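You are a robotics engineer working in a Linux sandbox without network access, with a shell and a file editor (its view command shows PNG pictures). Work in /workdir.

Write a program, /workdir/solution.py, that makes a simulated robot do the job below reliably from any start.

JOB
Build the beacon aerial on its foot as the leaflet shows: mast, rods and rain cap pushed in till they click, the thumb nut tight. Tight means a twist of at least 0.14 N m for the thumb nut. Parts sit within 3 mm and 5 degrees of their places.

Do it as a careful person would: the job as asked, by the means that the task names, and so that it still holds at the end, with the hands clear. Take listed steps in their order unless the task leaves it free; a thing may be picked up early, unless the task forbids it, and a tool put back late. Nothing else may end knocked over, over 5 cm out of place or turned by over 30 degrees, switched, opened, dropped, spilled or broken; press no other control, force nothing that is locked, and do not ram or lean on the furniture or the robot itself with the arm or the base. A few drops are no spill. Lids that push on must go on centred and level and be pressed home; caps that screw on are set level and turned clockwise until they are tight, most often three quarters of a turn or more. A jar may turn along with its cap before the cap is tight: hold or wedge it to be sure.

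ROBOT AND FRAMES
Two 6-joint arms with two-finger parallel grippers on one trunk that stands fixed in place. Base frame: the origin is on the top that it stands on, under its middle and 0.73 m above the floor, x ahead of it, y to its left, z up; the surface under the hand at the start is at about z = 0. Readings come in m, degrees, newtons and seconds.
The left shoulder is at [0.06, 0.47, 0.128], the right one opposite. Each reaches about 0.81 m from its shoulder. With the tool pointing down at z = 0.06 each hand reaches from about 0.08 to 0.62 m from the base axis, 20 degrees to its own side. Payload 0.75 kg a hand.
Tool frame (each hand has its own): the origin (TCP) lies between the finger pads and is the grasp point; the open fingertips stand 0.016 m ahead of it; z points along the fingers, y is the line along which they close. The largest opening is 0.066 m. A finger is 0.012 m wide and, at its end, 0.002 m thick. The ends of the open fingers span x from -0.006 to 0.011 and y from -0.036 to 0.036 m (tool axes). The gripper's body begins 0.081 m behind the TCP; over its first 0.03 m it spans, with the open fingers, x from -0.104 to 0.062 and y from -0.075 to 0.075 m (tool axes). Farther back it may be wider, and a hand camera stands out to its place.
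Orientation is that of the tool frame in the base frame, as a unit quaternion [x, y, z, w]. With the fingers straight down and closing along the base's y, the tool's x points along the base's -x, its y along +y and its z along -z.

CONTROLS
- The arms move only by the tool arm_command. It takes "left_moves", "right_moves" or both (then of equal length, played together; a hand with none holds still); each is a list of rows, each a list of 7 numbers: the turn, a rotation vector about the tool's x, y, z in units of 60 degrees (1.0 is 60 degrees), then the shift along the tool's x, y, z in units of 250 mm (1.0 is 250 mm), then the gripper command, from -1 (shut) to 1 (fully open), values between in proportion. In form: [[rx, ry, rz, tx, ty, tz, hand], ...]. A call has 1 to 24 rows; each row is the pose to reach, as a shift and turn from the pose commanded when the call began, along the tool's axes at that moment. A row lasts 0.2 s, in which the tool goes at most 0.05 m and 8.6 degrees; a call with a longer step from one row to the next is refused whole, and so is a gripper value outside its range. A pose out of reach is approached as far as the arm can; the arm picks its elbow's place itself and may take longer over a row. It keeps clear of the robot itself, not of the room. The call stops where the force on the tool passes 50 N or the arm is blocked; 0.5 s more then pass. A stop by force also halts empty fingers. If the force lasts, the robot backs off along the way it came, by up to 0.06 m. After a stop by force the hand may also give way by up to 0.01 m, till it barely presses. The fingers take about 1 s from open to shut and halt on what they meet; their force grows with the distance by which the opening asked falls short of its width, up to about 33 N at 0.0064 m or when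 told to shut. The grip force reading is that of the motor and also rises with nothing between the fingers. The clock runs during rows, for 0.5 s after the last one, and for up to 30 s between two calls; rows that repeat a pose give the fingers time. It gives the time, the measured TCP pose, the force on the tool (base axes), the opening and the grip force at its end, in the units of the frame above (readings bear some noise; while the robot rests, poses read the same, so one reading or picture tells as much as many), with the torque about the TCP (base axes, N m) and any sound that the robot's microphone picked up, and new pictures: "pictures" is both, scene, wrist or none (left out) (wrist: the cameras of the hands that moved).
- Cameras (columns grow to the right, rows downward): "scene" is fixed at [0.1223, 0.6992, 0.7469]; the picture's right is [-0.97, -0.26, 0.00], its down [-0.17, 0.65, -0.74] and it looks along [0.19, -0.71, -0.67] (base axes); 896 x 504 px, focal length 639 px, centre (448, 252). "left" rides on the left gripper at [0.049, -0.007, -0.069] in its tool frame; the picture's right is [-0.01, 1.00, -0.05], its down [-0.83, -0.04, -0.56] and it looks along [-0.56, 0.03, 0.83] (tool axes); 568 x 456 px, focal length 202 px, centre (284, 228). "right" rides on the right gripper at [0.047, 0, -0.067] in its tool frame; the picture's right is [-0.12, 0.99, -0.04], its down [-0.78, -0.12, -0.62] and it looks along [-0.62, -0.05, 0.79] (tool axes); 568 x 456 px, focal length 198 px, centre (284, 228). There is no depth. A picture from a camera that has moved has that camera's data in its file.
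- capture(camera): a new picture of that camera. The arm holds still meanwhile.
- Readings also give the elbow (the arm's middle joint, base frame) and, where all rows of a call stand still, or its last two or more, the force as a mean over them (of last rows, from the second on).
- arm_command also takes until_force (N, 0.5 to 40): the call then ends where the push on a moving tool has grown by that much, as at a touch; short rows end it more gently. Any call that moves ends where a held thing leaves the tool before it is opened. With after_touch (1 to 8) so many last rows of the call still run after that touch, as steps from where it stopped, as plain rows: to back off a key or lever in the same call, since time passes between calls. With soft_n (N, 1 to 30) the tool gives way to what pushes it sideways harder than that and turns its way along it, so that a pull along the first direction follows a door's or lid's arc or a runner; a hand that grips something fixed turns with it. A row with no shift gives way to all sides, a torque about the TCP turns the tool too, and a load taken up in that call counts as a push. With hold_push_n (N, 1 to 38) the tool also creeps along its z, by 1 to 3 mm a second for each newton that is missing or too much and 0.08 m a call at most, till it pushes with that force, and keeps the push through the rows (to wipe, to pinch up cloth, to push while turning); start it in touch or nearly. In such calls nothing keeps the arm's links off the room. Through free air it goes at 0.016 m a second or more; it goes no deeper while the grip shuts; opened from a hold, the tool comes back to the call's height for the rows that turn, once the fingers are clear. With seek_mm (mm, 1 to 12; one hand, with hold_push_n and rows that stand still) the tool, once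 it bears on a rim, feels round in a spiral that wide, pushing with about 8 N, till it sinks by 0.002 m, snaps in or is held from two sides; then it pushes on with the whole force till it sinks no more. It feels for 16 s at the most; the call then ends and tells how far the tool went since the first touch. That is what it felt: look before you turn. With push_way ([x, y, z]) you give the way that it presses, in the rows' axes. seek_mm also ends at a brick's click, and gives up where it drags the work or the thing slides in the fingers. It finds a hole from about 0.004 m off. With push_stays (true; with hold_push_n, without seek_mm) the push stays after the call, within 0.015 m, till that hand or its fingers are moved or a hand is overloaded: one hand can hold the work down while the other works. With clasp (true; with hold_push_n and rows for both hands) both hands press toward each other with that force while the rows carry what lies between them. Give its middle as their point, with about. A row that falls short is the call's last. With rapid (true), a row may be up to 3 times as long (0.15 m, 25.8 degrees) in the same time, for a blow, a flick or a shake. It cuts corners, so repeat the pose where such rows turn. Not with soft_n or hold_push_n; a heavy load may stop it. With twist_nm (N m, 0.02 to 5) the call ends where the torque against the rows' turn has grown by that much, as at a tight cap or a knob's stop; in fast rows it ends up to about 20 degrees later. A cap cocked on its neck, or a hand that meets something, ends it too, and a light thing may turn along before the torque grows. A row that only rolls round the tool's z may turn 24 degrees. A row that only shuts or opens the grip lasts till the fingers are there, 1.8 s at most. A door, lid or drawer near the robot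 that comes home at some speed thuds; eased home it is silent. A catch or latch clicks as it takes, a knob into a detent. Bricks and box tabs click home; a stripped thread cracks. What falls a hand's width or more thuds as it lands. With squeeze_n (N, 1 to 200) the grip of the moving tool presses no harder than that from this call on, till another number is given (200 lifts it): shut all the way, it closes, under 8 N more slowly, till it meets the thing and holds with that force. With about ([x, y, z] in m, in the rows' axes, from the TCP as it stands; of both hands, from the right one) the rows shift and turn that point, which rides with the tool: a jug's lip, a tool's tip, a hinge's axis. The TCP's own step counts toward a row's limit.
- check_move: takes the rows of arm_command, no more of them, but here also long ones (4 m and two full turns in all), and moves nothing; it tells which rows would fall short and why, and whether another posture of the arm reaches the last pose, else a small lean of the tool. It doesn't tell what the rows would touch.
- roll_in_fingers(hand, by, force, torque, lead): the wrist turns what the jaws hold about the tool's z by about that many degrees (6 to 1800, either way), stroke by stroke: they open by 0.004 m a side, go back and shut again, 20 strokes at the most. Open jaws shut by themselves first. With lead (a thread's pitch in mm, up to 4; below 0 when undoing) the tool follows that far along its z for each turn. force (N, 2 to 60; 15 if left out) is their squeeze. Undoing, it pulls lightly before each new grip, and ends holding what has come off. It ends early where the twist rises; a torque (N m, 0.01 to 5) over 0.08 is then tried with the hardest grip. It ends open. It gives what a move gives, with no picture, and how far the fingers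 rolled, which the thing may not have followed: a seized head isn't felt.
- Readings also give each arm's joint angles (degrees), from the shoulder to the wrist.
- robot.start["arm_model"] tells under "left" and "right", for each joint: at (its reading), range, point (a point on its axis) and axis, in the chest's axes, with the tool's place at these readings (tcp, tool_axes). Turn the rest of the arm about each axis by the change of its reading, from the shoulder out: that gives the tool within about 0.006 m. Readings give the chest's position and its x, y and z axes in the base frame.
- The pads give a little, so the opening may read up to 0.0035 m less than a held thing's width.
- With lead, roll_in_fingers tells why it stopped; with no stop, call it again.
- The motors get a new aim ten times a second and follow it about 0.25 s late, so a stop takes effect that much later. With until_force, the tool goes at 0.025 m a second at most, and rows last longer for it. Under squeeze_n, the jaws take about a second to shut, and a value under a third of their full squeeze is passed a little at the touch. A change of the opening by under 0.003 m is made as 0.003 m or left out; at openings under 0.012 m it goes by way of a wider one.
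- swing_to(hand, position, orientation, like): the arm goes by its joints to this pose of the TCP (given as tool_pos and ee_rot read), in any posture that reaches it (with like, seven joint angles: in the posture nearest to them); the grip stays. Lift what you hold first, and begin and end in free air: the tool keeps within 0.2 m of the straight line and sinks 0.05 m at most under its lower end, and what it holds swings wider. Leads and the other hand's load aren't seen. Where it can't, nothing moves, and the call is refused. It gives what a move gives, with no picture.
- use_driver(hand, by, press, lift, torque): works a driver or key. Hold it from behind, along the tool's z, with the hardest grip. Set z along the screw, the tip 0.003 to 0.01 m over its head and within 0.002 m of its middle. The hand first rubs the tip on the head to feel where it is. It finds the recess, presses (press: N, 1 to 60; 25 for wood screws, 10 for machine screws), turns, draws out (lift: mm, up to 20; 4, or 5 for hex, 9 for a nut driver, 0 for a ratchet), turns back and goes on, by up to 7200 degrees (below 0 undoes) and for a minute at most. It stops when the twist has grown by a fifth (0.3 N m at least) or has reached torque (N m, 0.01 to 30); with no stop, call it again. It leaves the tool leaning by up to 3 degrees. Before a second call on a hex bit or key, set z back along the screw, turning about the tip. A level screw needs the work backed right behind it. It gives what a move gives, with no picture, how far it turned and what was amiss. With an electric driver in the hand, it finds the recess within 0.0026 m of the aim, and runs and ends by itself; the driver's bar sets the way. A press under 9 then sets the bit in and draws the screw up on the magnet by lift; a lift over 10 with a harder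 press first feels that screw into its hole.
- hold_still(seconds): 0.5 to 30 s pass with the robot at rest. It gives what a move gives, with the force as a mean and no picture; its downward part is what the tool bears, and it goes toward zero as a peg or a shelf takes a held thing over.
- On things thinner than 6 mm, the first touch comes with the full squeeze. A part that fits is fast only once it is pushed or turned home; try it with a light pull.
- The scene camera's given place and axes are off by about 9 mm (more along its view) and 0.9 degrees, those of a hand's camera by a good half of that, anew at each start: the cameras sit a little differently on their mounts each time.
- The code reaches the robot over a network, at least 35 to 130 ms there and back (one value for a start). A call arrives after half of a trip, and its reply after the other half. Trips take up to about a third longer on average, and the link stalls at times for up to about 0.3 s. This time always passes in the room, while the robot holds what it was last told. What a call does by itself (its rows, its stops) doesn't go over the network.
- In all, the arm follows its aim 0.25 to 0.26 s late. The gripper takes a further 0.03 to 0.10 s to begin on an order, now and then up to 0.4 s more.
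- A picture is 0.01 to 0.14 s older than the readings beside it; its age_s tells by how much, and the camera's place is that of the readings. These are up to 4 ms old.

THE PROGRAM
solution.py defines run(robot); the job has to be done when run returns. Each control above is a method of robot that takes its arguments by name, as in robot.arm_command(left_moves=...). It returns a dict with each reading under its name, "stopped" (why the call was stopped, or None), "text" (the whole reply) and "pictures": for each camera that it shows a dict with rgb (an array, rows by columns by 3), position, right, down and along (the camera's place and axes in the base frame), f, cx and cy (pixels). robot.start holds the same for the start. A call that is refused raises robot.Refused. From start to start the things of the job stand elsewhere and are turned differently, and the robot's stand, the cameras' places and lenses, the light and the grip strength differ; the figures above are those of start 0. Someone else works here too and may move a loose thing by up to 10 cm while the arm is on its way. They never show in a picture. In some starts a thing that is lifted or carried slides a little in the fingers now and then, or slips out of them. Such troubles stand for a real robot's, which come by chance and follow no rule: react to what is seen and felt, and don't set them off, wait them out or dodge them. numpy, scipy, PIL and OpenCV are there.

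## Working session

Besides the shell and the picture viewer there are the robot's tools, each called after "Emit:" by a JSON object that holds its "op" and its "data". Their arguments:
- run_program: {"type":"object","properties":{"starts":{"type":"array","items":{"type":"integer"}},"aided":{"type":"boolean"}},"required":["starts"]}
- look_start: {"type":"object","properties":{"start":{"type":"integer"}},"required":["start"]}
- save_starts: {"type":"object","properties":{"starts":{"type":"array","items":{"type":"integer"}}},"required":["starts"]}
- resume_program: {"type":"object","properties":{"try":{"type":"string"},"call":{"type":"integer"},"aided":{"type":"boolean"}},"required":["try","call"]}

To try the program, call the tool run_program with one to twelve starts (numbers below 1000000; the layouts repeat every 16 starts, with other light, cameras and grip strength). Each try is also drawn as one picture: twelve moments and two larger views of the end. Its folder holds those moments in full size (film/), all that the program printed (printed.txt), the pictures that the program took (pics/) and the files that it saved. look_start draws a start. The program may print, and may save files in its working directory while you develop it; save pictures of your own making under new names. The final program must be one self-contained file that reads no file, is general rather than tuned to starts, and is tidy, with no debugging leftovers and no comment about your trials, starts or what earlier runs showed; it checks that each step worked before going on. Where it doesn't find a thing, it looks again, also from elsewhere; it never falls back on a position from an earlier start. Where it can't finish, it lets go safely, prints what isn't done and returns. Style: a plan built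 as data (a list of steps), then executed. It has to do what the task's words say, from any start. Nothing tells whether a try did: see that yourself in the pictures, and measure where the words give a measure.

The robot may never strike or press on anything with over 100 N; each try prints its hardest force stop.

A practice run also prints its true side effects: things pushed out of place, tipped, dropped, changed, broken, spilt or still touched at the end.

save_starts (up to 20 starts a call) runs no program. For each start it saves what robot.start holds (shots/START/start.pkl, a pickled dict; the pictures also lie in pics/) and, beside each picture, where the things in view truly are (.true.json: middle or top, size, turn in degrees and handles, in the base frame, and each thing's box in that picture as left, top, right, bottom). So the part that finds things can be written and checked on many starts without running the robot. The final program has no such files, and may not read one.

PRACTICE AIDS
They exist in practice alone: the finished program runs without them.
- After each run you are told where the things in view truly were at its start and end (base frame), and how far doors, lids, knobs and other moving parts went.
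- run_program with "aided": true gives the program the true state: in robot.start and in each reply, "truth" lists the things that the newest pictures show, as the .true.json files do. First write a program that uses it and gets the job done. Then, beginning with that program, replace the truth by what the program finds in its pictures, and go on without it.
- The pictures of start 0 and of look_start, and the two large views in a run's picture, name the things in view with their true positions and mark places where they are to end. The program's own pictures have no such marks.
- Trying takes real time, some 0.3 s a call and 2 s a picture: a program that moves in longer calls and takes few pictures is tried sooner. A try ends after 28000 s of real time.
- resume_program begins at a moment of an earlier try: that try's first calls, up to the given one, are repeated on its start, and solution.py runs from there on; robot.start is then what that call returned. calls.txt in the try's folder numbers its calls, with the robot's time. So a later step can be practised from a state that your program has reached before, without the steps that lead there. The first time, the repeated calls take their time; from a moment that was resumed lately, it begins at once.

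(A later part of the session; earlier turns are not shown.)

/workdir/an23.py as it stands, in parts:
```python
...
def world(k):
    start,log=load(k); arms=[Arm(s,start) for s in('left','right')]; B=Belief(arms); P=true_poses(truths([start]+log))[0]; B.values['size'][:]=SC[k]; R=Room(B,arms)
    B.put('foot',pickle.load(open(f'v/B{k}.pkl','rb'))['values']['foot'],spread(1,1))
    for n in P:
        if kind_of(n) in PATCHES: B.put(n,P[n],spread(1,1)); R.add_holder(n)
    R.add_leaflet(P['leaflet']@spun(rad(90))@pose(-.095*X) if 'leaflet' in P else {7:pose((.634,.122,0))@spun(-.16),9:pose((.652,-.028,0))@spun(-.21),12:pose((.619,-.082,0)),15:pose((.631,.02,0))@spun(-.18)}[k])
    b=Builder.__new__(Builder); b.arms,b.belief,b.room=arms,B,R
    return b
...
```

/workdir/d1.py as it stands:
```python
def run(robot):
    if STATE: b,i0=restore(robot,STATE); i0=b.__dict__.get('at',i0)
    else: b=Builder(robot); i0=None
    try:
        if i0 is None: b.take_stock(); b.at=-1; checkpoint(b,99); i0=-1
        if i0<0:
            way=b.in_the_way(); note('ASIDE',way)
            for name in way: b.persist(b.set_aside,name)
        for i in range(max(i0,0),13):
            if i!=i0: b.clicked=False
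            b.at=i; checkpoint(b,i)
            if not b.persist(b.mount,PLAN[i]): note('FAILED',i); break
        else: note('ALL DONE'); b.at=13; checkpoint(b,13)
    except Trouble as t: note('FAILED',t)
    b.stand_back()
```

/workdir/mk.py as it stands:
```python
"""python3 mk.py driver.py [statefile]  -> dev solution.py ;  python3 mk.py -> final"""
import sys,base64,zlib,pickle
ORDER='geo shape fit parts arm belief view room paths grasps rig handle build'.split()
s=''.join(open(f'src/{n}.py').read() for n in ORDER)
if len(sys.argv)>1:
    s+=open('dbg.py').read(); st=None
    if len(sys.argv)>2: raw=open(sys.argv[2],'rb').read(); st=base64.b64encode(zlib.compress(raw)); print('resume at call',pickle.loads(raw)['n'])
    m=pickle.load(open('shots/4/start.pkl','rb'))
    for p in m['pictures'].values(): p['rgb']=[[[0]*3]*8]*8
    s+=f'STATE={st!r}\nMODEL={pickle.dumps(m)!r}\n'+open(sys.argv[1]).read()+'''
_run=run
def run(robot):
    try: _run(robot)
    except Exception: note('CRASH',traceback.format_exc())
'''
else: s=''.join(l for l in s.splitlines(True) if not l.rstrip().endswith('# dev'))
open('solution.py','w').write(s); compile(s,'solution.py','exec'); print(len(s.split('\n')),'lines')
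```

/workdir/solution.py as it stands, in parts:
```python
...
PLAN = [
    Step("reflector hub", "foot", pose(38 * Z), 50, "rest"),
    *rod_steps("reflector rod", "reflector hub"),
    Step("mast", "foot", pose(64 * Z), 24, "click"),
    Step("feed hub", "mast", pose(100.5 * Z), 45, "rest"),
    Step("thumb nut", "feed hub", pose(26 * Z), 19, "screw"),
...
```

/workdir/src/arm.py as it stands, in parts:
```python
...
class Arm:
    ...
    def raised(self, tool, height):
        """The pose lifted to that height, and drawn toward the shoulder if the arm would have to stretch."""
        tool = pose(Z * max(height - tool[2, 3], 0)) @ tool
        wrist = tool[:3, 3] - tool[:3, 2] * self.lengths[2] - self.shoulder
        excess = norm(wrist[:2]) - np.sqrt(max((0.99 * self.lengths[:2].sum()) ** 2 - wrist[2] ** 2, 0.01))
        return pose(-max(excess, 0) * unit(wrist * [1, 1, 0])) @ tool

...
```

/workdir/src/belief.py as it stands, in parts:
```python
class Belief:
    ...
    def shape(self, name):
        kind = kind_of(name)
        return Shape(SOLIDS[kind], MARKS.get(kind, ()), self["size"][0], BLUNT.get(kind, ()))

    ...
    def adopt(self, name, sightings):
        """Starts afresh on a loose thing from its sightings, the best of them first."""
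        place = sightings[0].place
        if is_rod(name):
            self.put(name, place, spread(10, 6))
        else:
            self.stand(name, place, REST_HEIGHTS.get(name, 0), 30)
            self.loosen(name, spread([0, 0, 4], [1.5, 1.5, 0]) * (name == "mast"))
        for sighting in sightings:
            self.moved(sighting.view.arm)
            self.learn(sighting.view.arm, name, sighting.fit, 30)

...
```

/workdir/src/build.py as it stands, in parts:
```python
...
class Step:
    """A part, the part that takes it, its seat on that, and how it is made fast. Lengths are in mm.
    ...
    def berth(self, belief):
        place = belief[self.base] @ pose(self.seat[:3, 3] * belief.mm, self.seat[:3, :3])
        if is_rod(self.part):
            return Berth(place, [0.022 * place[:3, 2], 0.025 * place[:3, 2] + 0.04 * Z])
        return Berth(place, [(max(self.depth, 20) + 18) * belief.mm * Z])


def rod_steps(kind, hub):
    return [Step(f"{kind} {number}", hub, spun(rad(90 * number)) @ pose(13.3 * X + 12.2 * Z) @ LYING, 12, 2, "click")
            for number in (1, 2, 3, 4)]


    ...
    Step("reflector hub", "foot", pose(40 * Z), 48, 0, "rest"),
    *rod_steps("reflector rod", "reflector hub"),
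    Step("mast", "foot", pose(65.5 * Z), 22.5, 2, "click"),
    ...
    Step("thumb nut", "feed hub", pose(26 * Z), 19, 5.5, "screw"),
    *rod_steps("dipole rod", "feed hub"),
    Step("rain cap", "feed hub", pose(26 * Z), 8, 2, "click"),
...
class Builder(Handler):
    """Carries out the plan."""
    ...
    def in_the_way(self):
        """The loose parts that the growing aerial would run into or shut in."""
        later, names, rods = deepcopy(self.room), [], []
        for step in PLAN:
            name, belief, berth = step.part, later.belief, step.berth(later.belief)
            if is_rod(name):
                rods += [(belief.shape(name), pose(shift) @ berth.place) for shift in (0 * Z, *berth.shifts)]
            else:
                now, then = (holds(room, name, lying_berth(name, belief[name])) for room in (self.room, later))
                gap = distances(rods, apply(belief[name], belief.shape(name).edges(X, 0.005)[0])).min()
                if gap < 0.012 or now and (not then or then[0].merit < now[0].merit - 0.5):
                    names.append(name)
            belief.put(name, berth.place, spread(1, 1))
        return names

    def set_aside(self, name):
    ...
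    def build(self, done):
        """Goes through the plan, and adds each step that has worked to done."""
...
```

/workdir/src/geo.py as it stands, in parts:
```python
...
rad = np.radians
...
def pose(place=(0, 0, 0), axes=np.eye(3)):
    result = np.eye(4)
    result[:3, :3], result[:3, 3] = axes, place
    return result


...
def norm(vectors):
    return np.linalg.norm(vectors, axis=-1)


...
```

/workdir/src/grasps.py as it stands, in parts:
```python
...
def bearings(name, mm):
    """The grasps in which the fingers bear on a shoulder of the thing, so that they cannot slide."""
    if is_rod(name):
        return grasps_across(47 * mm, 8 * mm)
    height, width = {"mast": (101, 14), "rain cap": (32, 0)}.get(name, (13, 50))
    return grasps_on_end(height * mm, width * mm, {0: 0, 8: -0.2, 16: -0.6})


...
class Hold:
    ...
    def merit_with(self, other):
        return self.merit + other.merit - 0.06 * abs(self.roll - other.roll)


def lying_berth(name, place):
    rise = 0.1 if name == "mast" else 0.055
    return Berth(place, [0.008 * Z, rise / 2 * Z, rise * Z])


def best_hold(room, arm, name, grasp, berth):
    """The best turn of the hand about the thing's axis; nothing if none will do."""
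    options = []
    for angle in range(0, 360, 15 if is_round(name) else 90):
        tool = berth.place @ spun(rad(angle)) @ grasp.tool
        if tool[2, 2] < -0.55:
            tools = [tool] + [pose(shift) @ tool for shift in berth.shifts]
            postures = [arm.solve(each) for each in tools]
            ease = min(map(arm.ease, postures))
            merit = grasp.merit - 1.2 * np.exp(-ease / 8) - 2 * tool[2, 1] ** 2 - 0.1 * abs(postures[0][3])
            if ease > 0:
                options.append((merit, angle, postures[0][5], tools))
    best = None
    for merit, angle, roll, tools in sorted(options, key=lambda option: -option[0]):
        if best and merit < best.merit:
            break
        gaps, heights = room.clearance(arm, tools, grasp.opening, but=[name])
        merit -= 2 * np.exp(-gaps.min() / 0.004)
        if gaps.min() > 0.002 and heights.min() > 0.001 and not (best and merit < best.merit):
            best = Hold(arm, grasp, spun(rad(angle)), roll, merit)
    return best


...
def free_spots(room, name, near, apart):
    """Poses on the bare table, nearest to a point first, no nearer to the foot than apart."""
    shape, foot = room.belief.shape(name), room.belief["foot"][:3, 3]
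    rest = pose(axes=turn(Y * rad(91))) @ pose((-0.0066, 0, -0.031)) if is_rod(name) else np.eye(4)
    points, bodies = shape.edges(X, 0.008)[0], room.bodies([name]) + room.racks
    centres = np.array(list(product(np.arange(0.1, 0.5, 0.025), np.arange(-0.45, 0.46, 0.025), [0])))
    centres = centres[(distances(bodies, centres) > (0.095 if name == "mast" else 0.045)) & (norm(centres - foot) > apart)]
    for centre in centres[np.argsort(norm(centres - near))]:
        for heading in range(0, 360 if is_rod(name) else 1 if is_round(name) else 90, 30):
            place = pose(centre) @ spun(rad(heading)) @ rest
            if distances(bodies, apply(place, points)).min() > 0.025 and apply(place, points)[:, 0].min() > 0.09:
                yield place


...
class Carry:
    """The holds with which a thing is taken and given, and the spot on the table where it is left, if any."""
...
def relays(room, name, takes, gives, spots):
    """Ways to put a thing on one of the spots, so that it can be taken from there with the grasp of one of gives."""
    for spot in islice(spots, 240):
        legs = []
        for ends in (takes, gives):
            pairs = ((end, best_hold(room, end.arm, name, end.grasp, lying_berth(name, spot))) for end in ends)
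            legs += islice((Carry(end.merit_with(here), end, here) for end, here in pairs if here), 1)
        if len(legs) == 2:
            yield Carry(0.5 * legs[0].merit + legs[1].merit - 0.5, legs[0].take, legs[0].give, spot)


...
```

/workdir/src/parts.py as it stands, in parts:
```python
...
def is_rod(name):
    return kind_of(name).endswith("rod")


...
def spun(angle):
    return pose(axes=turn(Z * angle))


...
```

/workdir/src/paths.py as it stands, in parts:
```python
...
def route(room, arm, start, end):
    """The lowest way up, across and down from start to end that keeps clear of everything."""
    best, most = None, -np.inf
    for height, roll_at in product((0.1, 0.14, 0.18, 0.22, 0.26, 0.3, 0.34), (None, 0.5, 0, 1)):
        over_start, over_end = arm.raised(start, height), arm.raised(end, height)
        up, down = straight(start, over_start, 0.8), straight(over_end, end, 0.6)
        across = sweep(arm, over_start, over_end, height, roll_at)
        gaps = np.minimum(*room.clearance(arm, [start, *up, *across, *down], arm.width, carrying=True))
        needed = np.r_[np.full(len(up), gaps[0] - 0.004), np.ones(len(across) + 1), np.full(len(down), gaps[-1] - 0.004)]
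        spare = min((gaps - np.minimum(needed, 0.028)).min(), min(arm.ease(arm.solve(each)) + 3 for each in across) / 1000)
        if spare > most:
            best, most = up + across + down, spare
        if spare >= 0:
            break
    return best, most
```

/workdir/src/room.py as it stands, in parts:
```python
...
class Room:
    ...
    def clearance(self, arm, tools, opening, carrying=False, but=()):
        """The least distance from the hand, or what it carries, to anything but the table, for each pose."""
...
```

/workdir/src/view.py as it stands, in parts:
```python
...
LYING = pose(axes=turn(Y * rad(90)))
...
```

View /workdir/v/a.png

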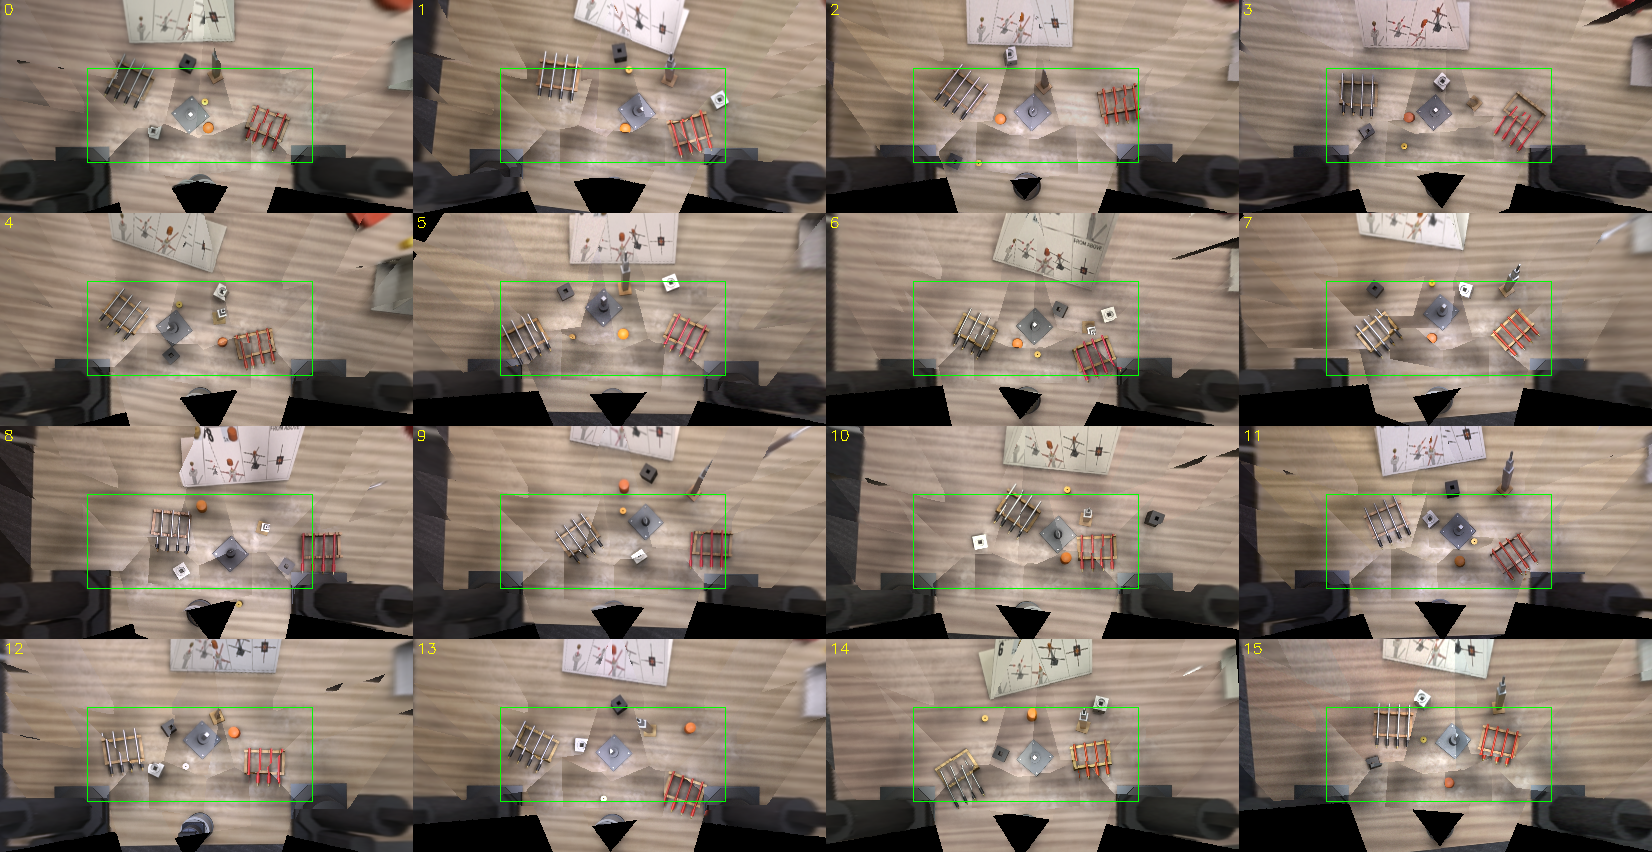

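```bash
cd /workdir && cat > ed.py <<'E'
def sub(f,*pairs):
    p=f if '.' in f else f'/workdir/src/{f}.py'; s=open(p).read()
    for a,b in zip(pairs[::2],pairs[1::2]):
        assert s.count(a)==1,(f,s.count(a),a[:70]); s=s.replace(a,b)
    open(p,'w').write(s)
def span(f,a,b,new):
    p=f if '.' in f else f'/workdir/src/{f}.py'; s=open(p).read(); i=s.index(a); j=s.index(b,i+1) if b else len(s)
    open(p,'w').write(s[:i]+new+s[j:])
E
python3 - <<'E'
from ed import *
sub('grasps','''        gaps, heights = room.clearance(arm, tools, grasp.opening, but=[name])
''','''        overhead = [arm.raised(tools[-1], height) for height in np.arange(tools[-1][2, 3] + 0.03, 0.2, 0.03)]
        gaps, heights = room.clearance(arm, tools + overhead, grasp.opening, but=[name])
''','''    for spot in islice(spots, 240):
        legs = []
        for ends in (takes, gives):
            pairs = ((end, best_hold(room, end.arm, name, end.grasp, lying_berth(name, spot))) for end in ends)
            legs += islice((Carry(end.merit_with(here), end, here) for end, here in pairs if here), 1)
        if len(legs) == 2:
            yield Carry(0.5 * legs[0].merit + legs[1].merit - 0.5, legs[0].take, legs[0].give, spot)
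''','''    def leg(ends, spot):
        pairs = ((end, best_hold(room, end.arm, name, end.grasp, lying_berth(name, spot))) for end in ends[:3])
        return next((Carry(end.merit_with(here), end, here) for end, here in pairs if here), None)

    for spot in spots:
        if all(any(norm((spot[:3, 3] - end.arm.shoulder)[:2]) < 0.7 for end in ends[:3]) for ends in (takes, gives)):
            first = leg(takes, spot)
            second = first and leg(gives, spot)
            if second:
                yield Carry(0.5 * first.merit + second.merit - 0.5, first.take, first.give, spot)
''','''np.arange(0.1, 0.5, 0.025)''','np.arange(0.075, 0.5, 0.025)','[:, 0].min() > 0.09','[:, 0].min() > 0.02')
sub('paths','''        needed = np.r_[np.full(len(up), gaps[0] - 0.004), np.ones(len(across) + 1), np.full(len(down), gaps[-1] - 0.004)]
''','''        places = np.array([start, *up, *across, *down])[:, :2, 3]
        needed = np.minimum(*(gaps[end] - 0.004 + 0.6 * norm(places - places[end]) for end in (0, -1)))
''')
sub('build','''def rod_steps(kind, hub):
    return [Step(f"{kind} {number}", hub, spun(rad(90 * number)) @ pose(13.3 * X + 12.2 * Z) @ LYING, 12, 2, "click")
            for number in (1, 2, 3, 4)]
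''','''def rod_steps(kind, hub, sides):
    return [Step(f"{kind} {number}", hub, spun(rad(side)) @ pose(13.3 * X + 12.2 * Z) @ LYING, 12, 2, "click")
            for number, side in enumerate(sides, 1)]
''','"reflector hub"),','"reflector hub", (270, 180, 0, 90)),','"feed hub"),','"feed hub", (0, 90, 270, 180)),',
'''            if is_rod(name):
                rods += [(belief.shape(name), pose(shift) @ berth.place) for shift in (0 * Z, *berth.shifts)]
            else:
                now,''','''            if norm((belief[name] - belief["foot"])[:3, 3]) < AERIAL_ROOM:
                now,''','''                    names.append(name)
''','''                    names.append(name)
            if is_rod(name):
                rods += [(belief.shape(name), pose(shift) @ berth.place) for shift in (0 * Z, *berth.shifts)]
''')
E
(python3 an23.py 0 1 2 3 4 5 6 7 > /tmp/a 2>&1 & python3 an23.py 8 9 10 11 12 13 14 15 > /tmp/b 2>&1; wait); cat /tmp/a /tmp/b
```

```text
0 ['thumb nut', 'rain cap'] aside thumb nut [0.07 0.2 ] 1.3 aside rain cap [ 0.1  -0.15] 0.7 | L30/r0 0.4| L2/r0 1.5| L15/r0 0.5| L15/r0 0.4| L15/r15 0.6| R30/r0 0.1| L42/r0 0.7| L0/r0 0.9 S L0/r0 -256 16|>| L15/r0 1.6 ROUTE-1| R15/r45 1.6| R15/r15 0.6| R15/r0 0.6| R30/r0 0.5 24s
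1 ['mast', 'rain cap'] aside mast [0.15 0.13] 0.8 aside rain cap [ 0.07 -0.22] 1.0 | R30/r0 0.5|>| R15/r0 1.5| L15/r30 1.2| L15/r15 0.6| L15/r15 0.7| R30/r0 0.1| R30/r0 0.3| R5/r0 1.5 S R0/r0 -24 264| R2/r15 1.7| R15/r15 0.7| R15/r0 0.5| R15/r0 0.7| R30/r0 0.4 13s
2 ['feed hub'] aside feed hub [0.48 0.4 ] 0.8 | L30/r0 0.7|>| R15/r30 3.1| L15/r15 0.6| L15/r0 0.6| L15/r15 0.6| R30/r0 0.1| L30/r0 0.2|>| R5/r0 2.0 S R5/r0 -144 128|>| L15/r15 1.6| R15/r15 0.9| R15/r0 0.5| R15/r0 0.5| L42/r0 0.8 20s
3 ['rain cap'] aside rain cap [0.1 0.2] 0.9 | L30/r0 0.5|>| R15/r15 1.8| L15/r0 0.6| L15/r0 0.6| L15/r15 0.6| R30/r0 0.3| R30/r0 0.7| L5/r0 1.5 S L5/r0 -136 136|>| L15/r0 1.6 ROUTE-3| R15/r30 1.3| R15/r15 0.7| R15/r0 0.9| L30/r0 0.5 20s
4 [] | R30/r0 0.3| L15/r0 0.6| L15/r0 0.5| L15/r0 0.5| L15/r15 0.6| L30/r0 0.1| R42/r0 1.2| L0/r0 1.2 S L0/r0 -256 32| L15/r0 1.0|>| L15/r15 2.6| R15/r15 0.9| R15/r15 0.6| R42/r0 0.7 24s
5 ['mast', 'rain cap'] aside mast [ 0.12 -0.12] 0.7 aside rain cap [0.12 0.13] 0.9 | L30/r0 0.5|>| R15/r15 1.9| L15/r15 0.7| L15/r0 0.5| L15/r15 0.8| L30/r0 0.1| R30/r0 0.4| L10/r0 2.6 S L10/r0 -88 72|>| L15/r15 1.6| R15/r45 1.6| R15/r30 0.9| R15/r0 1.0| L30/r0 0.4 15s
6 ['rain cap'] aside rain cap [0.07 0.15] 0.8 | R30/r0 0.5|>| R15/r0 1.5| L15/r15 0.8| L15/r0 0.5| L15/r0 0.6| R30/r0 0.3| R30/r0 0.3| R0/r0 1.1 S R0/r0 -256 16|>| L15/r15 1.7| R15/r15 0.8| R15/r0 0.5| R15/r0 1.8| L30/r0 0.4 ROUTE-15 27s
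7 ['thumb nut', 'rain cap'] aside thumb nut [0.1 0.1] 4.0 aside rain cap [ 0.12 -0.15] 0.7 | L30/r0 0.3|>| R15/r0 1.5| L15/r15 1.0| L15/r0 0.6| L15/r0 0.7| R30/r0 0.2| R30/r0 0.5| R15/r0 3.2 ROUTE-5 S R15/r0 -64 80|>| L15/r15 1.6| R15/r30 1.1| R15/r15 0.7| R15/r15 1.2| L30/r0 0.4 NOPRESS 15s
8 ['mast'] aside mast [0.12 0.2 ] 1.1 | R30/r0 0.9|>| R15/r0 1.4|>| R15/r0 1.5| L15/r15 0.7| L15/r0 0.5| L30/r0 0.3| R30/r0 0.6| R0/r0 0.7 S R0/r0 -256 32| R15/r15 1.0| R15/r0 0.7| R15/r0 0.6| R15/r0 0.6| R30/r0 0.7 ROUTE-6 22s
9 ['thumb nut', 'rain cap'] aside thumb nut [0.12 0.  ] 0.9 aside rain cap [0.12 0.13] 0.8 | R30/r0 0.3|>| R15/r15 1.6|>| R15/r15 1.9| L15/r30 1.1| L15/r0 0.9| R30/r0 0.2| R30/r0 0.4| R0/r0 0.8 S R0/r0 -32 256| R2/r45 3.1| R15/r0 0.7| R15/r0 0.6| R15/r30 1.2| R30/r0 0.4 19s
10 ['mast', 'dipole rod 1', 'dipole rod 2', 'rain cap'] aside mast [0.18 0.13] 0.7 aside dipole rod 1 [ 0.06 -0.25] 1.3 aside dipole rod 2 [ 0.08 -0.33] 1.5 aside rain cap [ 0.3  -0.45] 0.9 | R30/r0 0.2|>| R15/r0 1.5|>| R15/r15 1.6| R15/r0 1.1| R15/r0 0.5| R30/r0 0.1| L42/r0 0.7| R0/r0 0.9 S R0/r0 -264 32| R2/r0 1.5| R15/r0 0.8| R15/r0 0.5| R15/r15 0.8| R30/r0 0.5 35s
11 ['thumb nut'] aside thumb nut [ 0.07 -0.12] 0.8 | R30/r0 0.4|>| R15/r0 1.5| L15/r30 1.6| L15/r15 0.7| L15/r0 0.6| R30/r0 0.2| L30/r0 0.7| R0/r0 0.7 S R0/r0 -256 32|>| L15/r30 1.9| R15/r15 0.7| R15/r0 0.6| R15/r15 0.9| R30/r0 0.5 20s
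12 ['mast'] aside mast [ 0.48 -0.45] 0.8 | L30/r0 0.4|>| R15/r0 1.4| L15/r15 0.7| L15/r0 0.5| L15/r15 0.7| R30/r0 0.2 NOPRESS| L30/r0 0.3| R15/r0 3.6 S R15/r0 -64 64|>| L15/r15 1.7| R15/r30 1.0| R15/r15 0.6| R15/r15 0.9| R30/r0 0.5 NOPRESS 15s
13 [] | L30/r0 0.3| L-10/r0 2.2| L15/r15 0.7| L15/r0 0.5| L15/r15 0.6| R30/r0 0.2| L30/r0 0.2| R10/r0 2.3 S R10/r0 -104 88|>| L15/r15 1.8| R15/r30 1.1| R15/r0 0.6| R15/r0 0.9| R30/r0 0.4 13s
14 [] | L30/r0 0.2|>| R15/r0 1.5| L15/r30 1.2| L15/r0 0.5| L15/r0 0.8| R30/r0 0.2| R30/r0 0.3|>| R0/r0 1.4 S R0/r0 -24 264|>| L15/r0 1.6| R15/r15 0.7| R15/r0 0.5| R15/r15 0.7| L30/r0 0.8 ROUTE-12 27s
15 [] | L30/r0 0.3|>| R15/r15 1.8| L15/r30 1.3| L15/r15 0.7| L15/r0 0.5| R30/r0 0.2| L30/r0 1.0|>| R0/r0 1.4 S R0/r0 -264 8|>| L15/r15 1.9| R15/r15 0.8| R15/r0 0.6| R15/r30 1.3| R30/r0 0.5 28s
```

```bash
cd /workdir && python3 - <<'E'
from ed import *
sub('grasps','{0: 0, 8: -0.2, 16: -0.6}','{0: 0, 8: -0.2, 16: -0.6, 28: -1.2}')
E
python3 mk.py d1.py
```

```text
1717 lines
```

Emit:
{"op": "run_program", "data": {"starts": [4,0], "aided": true}}

```text
start 4: the program ran to its end; ended at 1139 s after 741 calls; force stops 0; side effects: none; picture: runs/024_start4/film.png
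truly, at the start (base frame, m): reflector hub middle [0.179, 0.117, 0.006], turned 131.0 degrees; feed hub middle [0.426, -0.083, 0.009], turned -119.0 degrees; aerial mast middle [0.332, -0.073, 0.072], turned -75.0 degrees; reflector rod middle [0.374, 0.352, 0.017], turned -128.0 degrees; reflector rod middle [0.35, 0.321, 0.017], turned -128.0 degrees; reflector rod middle [0.326, 0.291, 0.017], turned -128.0 degrees; reflector rod middle [0.302, 0.261, 0.017], turned -128.0 degrees; dipole rod middle [0.196, -0.165, 0.017], turned -77.0 degrees; dipole rod middle [0.204, -0.203, 0.017], turned -77.0 degrees; dipole rod middle [0.213, -0.241, 0.017], turned -77.0 degrees; dipole rod middle [0.221, -0.279, 0.017], turned -77.0 degrees; thumb nut middle [0.382, 0.084, 0.002], turned -124.0 degrees; rain cap middle [0.236, -0.088, 0.009], turned 66.0 degrees; reflector rod rack middle [0.347, 0.299, 0.006], turned -128.0 degrees; mast block middle [0.332, -0.073, 0.004], turned -84.0 degrees; dipole rod rack middle [0.229, -0.217, 0.006], turned -77.0 degrees
truly, at the end (base frame, m): reflector hub middle [0.291, 0.106, 0.045], turned 128.0 degrees; feed hub middle [0.291, 0.106, 0.17], turned -52.0 degrees; aerial mast middle [0.291, 0.106, 0.128], turned -52.0 degrees; reflector rod middle [0.351, 0.029, 0.045], turned -142.0 degrees; reflector rod middle [0.368, 0.167, 0.045], turned -52.0 degrees; reflector rod middle [0.23, 0.183, 0.045], turned 38.0 degrees; reflector rod middle [0.213, 0.045, 0.045], turned 128.0 degrees; dipole rod middle [0.36, 0.161, 0.167], turned -52.0 degrees; dipole rod middle [0.236, 0.175, 0.167], turned -142.0 degrees; dipole rod middle [0.345, 0.036, 0.167], turned -142.0 degrees; dipole rod middle [0.221, 0.051, 0.167],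 turned 128.0 degrees; thumb nut middle [0.291, 0.106, 0.188], turned -127.0 degrees; rain cap middle [0.291, 0.106, 0.195], turned -2.0 degrees; reflector rod rack middle [0.347, 0.299, 0.006], turned -128.0 degrees; dipole rod rack middle [0.228, -0.219, 0.006], turned -78.0 degrees

start 0: the program ran to its end; ended at 1255 s after 820 calls; force stops 0; side effects: none; picture: runs/024_start0/film.png
truly, at the start (base frame, m): reflector hub middle [0.485, 0.046, 0.012], turned -117.0 degrees; feed hub middle [0.221, 0.179, 0.015], turned -105.0 degrees; aerial mast middle [0.445, -0.064, 0.079], turned 28.0 degrees; reflector rod middle [0.443, 0.33, 0.023], turned -116.0 degrees; reflector rod middle [0.425, 0.294, 0.023], turned -116.0 degrees; reflector rod middle [0.408, 0.259, 0.023], turned -116.0 degrees; reflector rod middle [0.39, 0.223, 0.023], turned -116.0 degrees; dipole rod middle [0.256, -0.205, 0.023], turned -111.0 degrees; dipole rod middle [0.242, -0.242, 0.023], turned -111.0 degrees; dipole rod middle [0.227, -0.279, 0.023], turned -111.0 degrees; dipole rod middle [0.213, -0.316, 0.023], turned -111.0 degrees; thumb nut middle [0.34, -0.022, 0.007], turned -41.0 degrees; rain cap middle [0.242, -0.034, 0.015], turned 131.0 degrees; mast block middle [0.445, -0.064, 0.01], turned -61.0 degrees; reflector rod rack middle [0.427, 0.272, 0.012], turned -116.0 degrees; dipole rod rack middle [0.254, -0.268, 0.012], turned -111.0 degrees
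truly, at the end (base frame, m): reflector hub middle [0.292, 0.037, 0.052], turned 132.0 degrees; feed hub middle [0.292, 0.037, 0.18], turned -140.0 degrees; aerial mast middle [0.292, 0.037, 0.137], turned 40.0 degrees; reflector rod middle [0.216, -0.03, 0.052], turned 132.0 degrees; reflector rod middle [0.359, -0.038, 0.052], turned -138.0 degrees; reflector rod middle [0.367, 0.104, 0.052], turned -48.0 degrees; reflector rod middle [0.225, 0.113, 0.052], turned 42.0 degrees; dipole rod middle [0.361, 0.095, 0.177], turned -50.0 degrees; dipole rod middle [0.233, 0.107, 0.177], turned 40.0 degrees; dipole rod middle [0.35, -0.033, 0.177], turned -140.0 degrees; dipole rod middle [0.222, -0.021, 0.177], turned 130.0 degrees; thumb nut middle [0.292, 0.037, 0.198], turned 45.0 degrees; rain cap middle [0.292, 0.037, 0.205], turned 171.0 degrees; dipole rod rack middle [0.254, -0.27, 0.012], turned -112.0 degrees; reflector rod rack middle [0.427, 0.272, 0.012], turned -116.0 degrees
```

```bash
cd /workdir; cat > lg.sh <<'E'
#!/bin/bash
for d in "$@"; do echo "== $d"; grep -A12 CRASH $d/log.txt | tail -12; grep "ASIDE\|PLAN\|TRY\|RESULT\|TROUBLE\|FAILED\|DONE\|LOCATED\|PRESS\|STROKE\|TEXT\|route" $d/log.txt | grep -v "\['heard: snap'\]" | cut -c1-170; done
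E
chmod +x lg.sh; ./lg.sh runs/024_*
```

```text
== runs/024_start0
[22 40s] ASIDE ['thumb nut', 'rain cap']
[22 40s] PLAN thumb nut left -1.1 [ 75. 200.   0.]
[50 108s] PLAN rain cap right -0.8 [ 100. -150.    0.]
[79 150s] PLAN reflector hub left -0.4 None
[87 166s] LOCATED reflector hub [417.7  17.8   0.9] 0.6804546073227167 was [485.6  48.4  -0. ]
[87 166s] PLAN reflector hub left -0.5 None
[121 209s] TRY reflector hub (0, 0) gap 34.5 False
[151 239s] TRY reflector hub (0, 0) gap -0.9 False
[155 244s] RESULT reflector hub [ 0.5 -0.2 -1.1] [-0.   0.3  0.3]
[155 244s] PLAN reflector rod 1 left -1.5 [134.6  26.7   7.1]
[176 278s] PLAN reflector rod 1 right -0.7 None
[211 328s] TRY reflector rod 1 (0, 0) gap -0.3 True
[215 332s] RESULT reflector rod 1 [ 0.1  0.1 -0.1] [-0.1  0.1  0. ]
[215 332s] PLAN reflector rod 2 left -0.3 None
[248 380s] TRY reflector rod 2 (0, 0) gap -0.1 True
[252 385s] RESULT reflector rod 2 [0.4 0.  0.2] [-0.  0.  0.]
[252 385s] PLAN reflector rod 3 left -0.4 None
[280 422s] TRY reflector rod 3 (0, 0) gap -0.3 True
[284 427s] RESULT reflector rod 3 [ 0.4  0.  -0.3] [-0.1  1.8 -0. ]
[284 427s] PLAN reflector rod 4 left -0.6 None
[315 469s] TRY reflector rod 4 (0, 0) gap -0.7 True
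[319 474s] RESULT reflector rod 4 [ 0.3 -0.1  0.2] [-0.1 -0.   0. ]
[319 474s] PLAN mast right -0.1 None
[360 531s] TRY mast (0, 0) gap -0.6 True
[364 536s] RESULT mast [-0.3  0.2 -0. ] [-0.2 -0.3 -0. ]
[364 536s] PLAN feed hub left -0.7 None
[409 594s] TRY feed hub (0, 0) gap 1.6 False
[413 598s] RESULT feed hub [ 0.7 -0.1  1.2] [ 0.2 -0.  -0. ]
[413 598s] PLAN thumb nut left -1.0 None
[446 645s] TRY thumb nut (0, 0) gap 3.0 False
[450 650s] RESULT thumb nut [-0.6  0.6  3.2] [-0.2 -0.5  0. ]
[450 650s] STROKE left -256 16 -0.8009888154410632
[530 840s] TEXT ['stopped in row 3 (left hand): the torque grew by the amount asked; the commanded pose is now the measured one']
[542 851s] RESULT thumb nut [ 0.5 -0.1 -1.4] [-0.3  1.8  0. ]
[542 851s] PLAN dipole rod 1 right -1.6 [134.6  51.7   7.1]
[569 899s] PLAN dipole rod 1 left -0.5 None
[578 920s] LOCATED dipole rod 1 [114.4  86.2   8.3] 0.6475633528265106 was [135.1  52.7  14.3]
[578 920s] PLAN dipole rod 1 left -1.4 None
[617 974s] TEXT ['stops so far: 1', 'stopped in row 5 (left hand): the arm was blocked; the commanded pose is now the measured one']
[618 976s] TEXT ['heard: snap', 'stops so far: 2', 'stopped in row 7 (left hand): the arm was blocked; the commanded pose is now the measured one']
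[619 977s] TEXT ['stops so far: 2']
[619 977s] TRY dipole rod 1 (0, 0) gap -1.0 True
[620 977s] TEXT ['stops so far: 2']
[621 979s] TEXT ['stops so far: 2']
[622 981s] TEXT ['stops so far: 2']
[623 982s] TEXT ['stops so far: 2']
[623 982s] RESULT dipole rod 1 [0.3 0.1 1.3] [ 0.1  1.5 -0. ]
[623 982s] PLAN dipole rod 2 right -1.6 None
[624 986s] TEXT ['stops so far: 2']
[625 989s] TEXT ['stops so far: 2']
[626 990s] TEXT ['stops so far: 2']
[627 992s] TEXT ['stops so far: 2']
[628 992s] TEXT ['stops so far: 2']
[629 994s] TEXT ['stops so far: 2']
[630 994s] TEXT ['stops so far: 2']
[631 996s] TEXT ['stops so far: 2']
[632 998s] TEXT ['stops so far: 2']
[633 999s] TEXT ['stops so far: 2']
[634 1000s] TEXT ['stops so far: 2']
[635 1005s] TEXT ['stops so far: 2']
[636 1008s] TEXT ['stops so far: 2']
[637 1008s] TEXT ['stops so far: 2']
[638 1010s] TEXT ['stops so far: 2']
[639 1012s] TEXT ['stops so far: 2']
[640 1013s] TEXT ['stops so far: 2']
[641 1013s] TEXT ['stops so far: 2']
[642 1015s] TEXT ['stops so far: 2']
[643 1015s] TEXT ['stops so far: 2']
[644 1016s] TEXT ['stops so far: 2']
[645 1018s] TEXT ['stops so far: 2']
[646 1019s] TEXT ['stops so far: 2']
[647 1020s] TEXT ['stops so far: 2']
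[648 1021s] TEXT ['stops so far: 2']
[649 1022s] TEXT ['stops so far: 2']
[650 1023s] TEXT ['stops so far: 2']
[651 1024s] TEXT ['stops so far: 2']
[652 1025s] TEXT ['stops so far: 2']
[653 1026s] TEXT ['stops so far: 2']
[654 1028s] TEXT ['stops so far: 2']
[655 1030s] TEXT ['heard: snap', 'stops so far: 2']
[656 1031s] TEXT ['stops so far: 2']
[656 1031s] TRY dipole rod 2 (0, 0) gap -0.6 True
[657 1032s] TEXT ['stops so far: 2']
[658 1034s] TEXT ['stops so far: 2']
[659 1036s] TEXT ['stops so far: 2']
[660 1036s] TEXT ['stops so far: 2']
[660 1036s] RESULT dipole rod 2 [-0.5 -0.2  0.8] [-1.1 -2.4 -0. ]
[660 1036s] PLAN dipole rod 3 right -0.6 None
[661 1042s] TEXT ['stops so far: 2']
[662 1044s] TEXT ['stops so far: 2']
[663 1045s] TEXT ['stops so far: 2']
[664 1047s] TEXT ['stops so far: 2']
[665 1048s] TEXT ['stops so far: 2']
[666 1049s] TEXT ['stops so far: 2']
[667 1050s] TEXT ['stops so far: 2']
[668 1051s] TEXT ['stops so far: 2']
[669 1052s] TEXT ['stops so far: 2']
[670 1053s] TEXT ['stops so far: 2']
[671 1054s] TEXT ['stops so far: 2']
[672 1056s] TEXT ['stops so far: 2']
[673 1058s] TEXT ['stops so far: 2']
[674 1059s] TEXT ['stops so far: 2']
[675 1064s] TEXT ['stops so far: 2']
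[676 1064s] TEXT ['stops so far: 2']
[677 1066s] TEXT ['stops so far: 2']
[678 1067s] TEXT ['stops so far: 2']
[679 1068s] TEXT ['stops so far: 2']
[680 1069s] TEXT ['stops so far: 2']
[681 1070s] TEXT ['stops so far: 2']
[682 1071s] TEXT ['stops so far: 2']
[683 1072s] TEXT ['stops so far: 2']
[684 1073s] TEXT ['stops so far: 2']
[685 1075s] TEXT ['stops so far: 2']
[686 1076s] TEXT ['stops so far: 2']
[687 1077s] TEXT ['stops so far: 2']
[688 1078s] TEXT ['stops so far: 2']
[689 1079s] TEXT ['stops so far: 2']
[690 1080s] TEXT ['stops so far: 2']
[691 1081s] TEXT ['stops so far: 2']
[692 1082s] TEXT ['stops so far: 2']
[693 1083s] TEXT ['stops so far: 2']
[694 1085s] TEXT ['stops so far: 2']
[694 1085s] TRY dipole rod 3 (0, 0) gap 11.1 False
[695 1086s] TEXT ['stops so far: 2']
[696 1087s] TEXT ['stops so far: 2']
[697 1088s] TEXT ['stops so far: 2']
[698 1089s] TEXT ['stops so far: 2']
[699 1090s] TEXT ['stops so far: 2']
[700 1091s] TEXT ['stops so far: 2']
[701 1092s] TEXT ['stops so far: 2']
[702 1093s] TEXT ['stops so far: 2']
[703 1094s] TEXT ['stops so far: 2']
[704 1096s] TEXT ['stops so far: 2']
[705 1097s] TEXT ['stops so far: 2']
[706 1098s] TEXT ['stops so far: 2']
[707 1099s] TEXT ['stops so far: 2']
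[708 1100s] TEXT ['stops so far: 2']
[709 1101s] TEXT ['stops so far: 2']
[710 1102s] TEXT ['stops so far: 2']
[711 1103s] TEXT ['stops so far: 2']
[712 1104s] TEXT ['stops so far: 2']
[713 1106s] TEXT ['stops so far: 2']
[714 1107s] TEXT ['stops so far: 2']
[715 1108s] TEXT ['heard: snap', 'stops so far: 3', 'stopped in row 5 (right hand): the arm was blocked; the commanded pose is now the measured one']
[716 1110s] TEXT ['stops so far: 3']
[716 1110s] TRY dipole rod 3 (0, 0) gap -0.7 True
[717 1110s] TEXT ['stops so far: 3']
[718 1112s] TEXT ['stops so far: 3']
[719 1114s] TEXT ['stops so far: 3']
[720 1115s] TEXT ['stops so far: 3']
[720 1115s] RESULT dipole rod 3 [ 0.3  0.1 -0.1] [-0.1  0.7  0. ]
[720 1115s] PLAN dipole rod 4 right -0.6 None
[721 1119s] TEXT ['stops so far: 3']
[722 1119s] TEXT ['stops so far: 3']
[723 1121s] TEXT ['stops so far: 3']
[724 1122s] TEXT ['stops so far: 3']
[725 1123s] TEXT ['stops so far: 3']
[726 1124s] TEXT ['stops so far: 3']
[727 1125s] TEXT ['stops so far: 3']
[728 1127s] TEXT ['stops so far: 3']
[729 1129s] TEXT ['stops so far: 3']
[730 1130s] TEXT ['stops so far: 3']
[731 1134s] TEXT ['stops so far: 3']
[732 1138s] TEXT ['stops so far: 3']
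[733 1139s] TEXT ['stops so far: 3']
[734 1141s] TEXT ['stops so far: 3']
[735 1142s] TEXT ['stops so far: 3']
[736 1143s] TEXT ['stops so far: 3']
[737 1144s] TEXT ['stops so far: 3']
[738 1145s] TEXT ['stops so far: 3']
[739 1146s] TEXT ['stops so far: 3']
[740 1147s] TEXT ['stops so far: 3']
[741 1148s] TEXT ['stops so far: 3']
[742 1149s] TEXT ['stops so far: 3']
[743 1150s] TEXT ['stops so far: 3']
[744 1151s] TEXT ['stops so far: 3']
[745 1152s] TEXT ['stops so far: 3']
[746 1153s] TEXT ['stops so far: 3']
[747 1154s] TEXT ['stops so far: 3']
[747 1154s] TRY dipole rod 4 (0, 0) gap 11.0 False
[748 1156s] TEXT ['stops so far: 3']
[749 1157s] TEXT ['stops so far: 3']
[750 1157s] TEXT ['stops so far: 3']
[751 1158s] TEXT ['stops so far: 3']
[752 1159s] TEXT ['stops so far: 3']
[753 1160s] TEXT ['stops so far: 3']
[754 1162s] TEXT ['stops so far: 3']
[755 1163s] TEXT ['stops so far: 3']
[756 1164s] TEXT ['stops so far: 3']
[757 1165s] TEXT ['stops so far: 3']
[758 1166s] TEXT ['stops so far: 3']
[759 1167s] TEXT ['stops so far: 3']
[760 1168s] TEXT ['stops so far: 3']
[761 1169s] TEXT ['stops so far: 3']
[762 1170s] TEXT ['stops so far: 3']
[763 1171s] TEXT ['stops so far: 3']
[764 1172s] TEXT ['stops so far: 3']
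[765 1173s] TEXT ['stops so far: 3']
[766 1174s] TEXT ['stops so far: 3']
[767 1175s] TEXT ['heard: snap', 'stops so far: 3']
[768 1176s] TEXT ['stops so far: 3']
[768 1176s] TRY dipole rod 4 (0, 0) gap -0.5 True
[769 1177s] TEXT ['stops so far: 3']
[770 1178s] TEXT ['stops so far: 3']
[771 1180s] TEXT ['stops so far: 3']
[772 1181s] TEXT ['stops so far: 3']
[772 1181s] RESULT dipole rod 4 [ 0.3 -0.   0.3] [-0.   0.4 -0. ]
[772 1181s] PLAN rain cap right -0.4 None
[772 1181s] route right 51 spare -10
[773 1187s] TEXT ['stops so far: 3']
[774 1191s] TEXT ['stops so far: 3']
[775 1194s] TEXT ['stops so far: 3']
[776 1195s] TEXT ['stops so far: 3']
[777 1197s] TEXT ['stops so far: 3']
[778 1198s] TEXT ['stops so far: 3']
[779 1199s] TEXT ['stops so far: 3']
[780 1200s] TEXT ['stops so far: 3']
[781 1201s] TEXT ['stops so far: 3']
[782 1202s] TEXT ['stops so far: 3']
[783 1204s] TEXT ['stops so far: 3']
[784 1206s] TEXT ['stops so far: 3']
[785 1207s] TEXT ['stops so far: 3']
[785 1207s] route right 30 spare -2
[786 1212s] TEXT ['stops so far: 3']
[787 1215s] TEXT ['stops so far: 3']
[788 1216s] TEXT ['stops so far: 3']
[789 1217s] TEXT ['stops so far: 3']
[790 1218s] TEXT ['stops so far: 3']
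[791 1219s] TEXT ['stops so far: 3']
[792 1220s] TEXT ['stops so far: 3']
[793 1221s] TEXT ['stops so far: 3']
[794 1222s] TEXT ['stops so far: 3']
[795 1223s] TEXT ['stops so far: 3']
[796 1224s] TEXT ['stops so far: 3']
[797 1225s] TEXT ['stops so far: 3']
[798 1227s] TEXT ['stops so far: 3']
[799 1228s] TEXT ['stops so far: 3']
[800 1228s] TEXT ['stops so far: 3']
[801 1229s] TEXT ['stops so far: 3']
[802 1230s] TEXT ['stops so far: 3']
[803 1231s] TEXT ['stops so far: 3']
[804 1232s] TEXT ['stops so far: 3']
[805 1233s] TEXT ['stops so far: 3']
[806 1234s] TEXT ['stops so far: 3']
[807 1235s] TEXT ['stops so far: 3']
[808 1236s] TEXT ['stops so far: 3']
[809 1237s] TEXT ['stops so far: 3']
[810 1239s] TEXT ['stops so far: 3']
[811 1240s] TEXT ['heard: snap', 'stops so far: 3']
[812 1242s] TEXT ['stops so far: 3']
[812 1242s] TRY rain cap (0, 0) gap -0.5 True
[813 1242s] TEXT ['stops so far: 3']
[814 1244s] TEXT ['stops so far: 3']
[815 1246s] TEXT ['stops so far: 3']
[816 1247s] TEXT ['stops so far: 3']
[816 1247s] RESULT rain cap [ 0.2  0.1 -0.3] [-0.2  0.6 -0. ]
[816 1247s] ALL DONE
[817 1248s] TEXT ['stops so far: 3']
[818 1250s] TEXT ['stops so far: 3']
[819 1254s] TEXT ['stops so far: 3']
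[820 1255s] TEXT ['stops so far: 3']
== runs/024_start4
[22 40s] ASIDE []
[22 40s] PLAN reflector hub right -0.3 None
[69 120s] TRY reflector hub (0, 0) gap -1.0 False
[73 124s] RESULT reflector hub [-0.1  0.3 -0.6] [-0.  -0.   0.1]
[73 124s] PLAN reflector rod 1 left -0.6 None
[115 179s] TRY reflector rod 1 (0, 0) gap -0.3 True
[119 184s] RESULT reflector rod 1 [0.4 0.  0.5] [-0.   0.9 -0. ]
[119 184s] PLAN reflector rod 2 left -0.4 None
[146 220s] TRY reflector rod 2 (0, 0) gap 0.1 True
[150 225s] RESULT reflector rod 2 [0.4 0.  0.5] [0.  0.2 0. ]
[150 225s] PLAN reflector rod 3 left -0.5 None
[178 262s] TRY reflector rod 3 (0, 0) gap -0.7 True
[182 267s] RESULT reflector rod 3 [0.3 0.  0.1] [ 0.  0. -0.]
[182 267s] PLAN reflector rod 4 left -0.6 None
[218 314s] TRY reflector rod 4 (0, 0) gap -0.6 True
[222 318s] RESULT reflector rod 4 [ 0.2 -0.2 -0.1] [-0.1  0.2 -0. ]
[222 318s] PLAN mast left -0.1 None
[261 368s] TRY mast (0, 0) gap -0.7 True
[265 373s] RESULT mast [0.  0.1 0.2] [-0.6  0.1  0.2]
[265 373s] PLAN feed hub right -1.4 [125.  75.   0.]
[290 416s] PLAN feed hub left -0.3 None
[338 478s] TRY feed hub (0, 0) gap 0.1 False
[342 482s] RESULT feed hub [-0.3  0.5 -0. ] [-0.4  0.2 -0. ]
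[342 482s] PLAN thumb nut left -1.0 None
[375 528s] TRY thumb nut (0, 0) gap 3.8 False
[379 533s] RESULT thumb nut [-0.2  0.2  2.8] [-0.9 -1.2 -0. ]
[379 533s] STROKE left -256 32 -0.6150042230832712
[452 712s] TEXT ['stopped in row 14 (left hand): the torque grew by the amount asked; the commanded pose is now the measured one']
[464 723s] RESULT thumb nut [-0.4  0.4 -1.8] [-1.6 -2.2 -0. ]
[464 723s] PLAN dipole rod 1 left -1.0 None
[492 764s] TRY dipole rod 1 (0, 0) gap 10.7 False
[508 782s] TRY dipole rod 1 (0, 0) gap -0.5 True
[512 787s] RESULT dipole rod 1 [ 0.3  0.1 -0.1] [0.1 0.4 0. ]
[512 787s] PLAN dipole rod 2 right -2.6 [150.  -80.9   7.1]
[540 840s] PLAN dipole rod 2 left -1.7 None
[551 869s] LOCATED dipole rod 2 [123.1 -79.8  10.8] 0.7619414483821263 was [151.8 -80.3   9.2]
[551 869s] PLAN dipole rod 2 left -2.2 None
[597 941s] TRY dipole rod 2 (0, 0) gap -0.9 True
[601 946s] RESULT dipole rod 2 [ 0.3 -0.1  0.4] [ 0.   0.4 -0. ]
[601 946s] PLAN dipole rod 3 right -0.9 None
[637 999s] TRY dipole rod 3 (0, 0) gap 10.0 False
[657 1022s] TRY dipole rod 3 (0, 0) gap -0.5 True
[661 1027s] RESULT dipole rod 3 [0.2 0.  0. ] [-0.1  0.2  0. ]
[661 1027s] PLAN dipole rod 4 right -0.6 None
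[693 1072s] TRY dipole rod 4 (0, 0) gap -0.6 True
[697 1077s] RESULT dipole rod 4 [ 0.2 -0.2 -0.3] [0.1 0.4 0. ]
[697 1077s] PLAN rain cap right -0.8 None
[733 1125s] TRY rain cap (0, 0) gap 1.2 True
[737 1130s] RESULT rain cap [ 0.4  0.2 -0.6] [0.1 0.  0. ]
[737 1130s] ALL DONE
```

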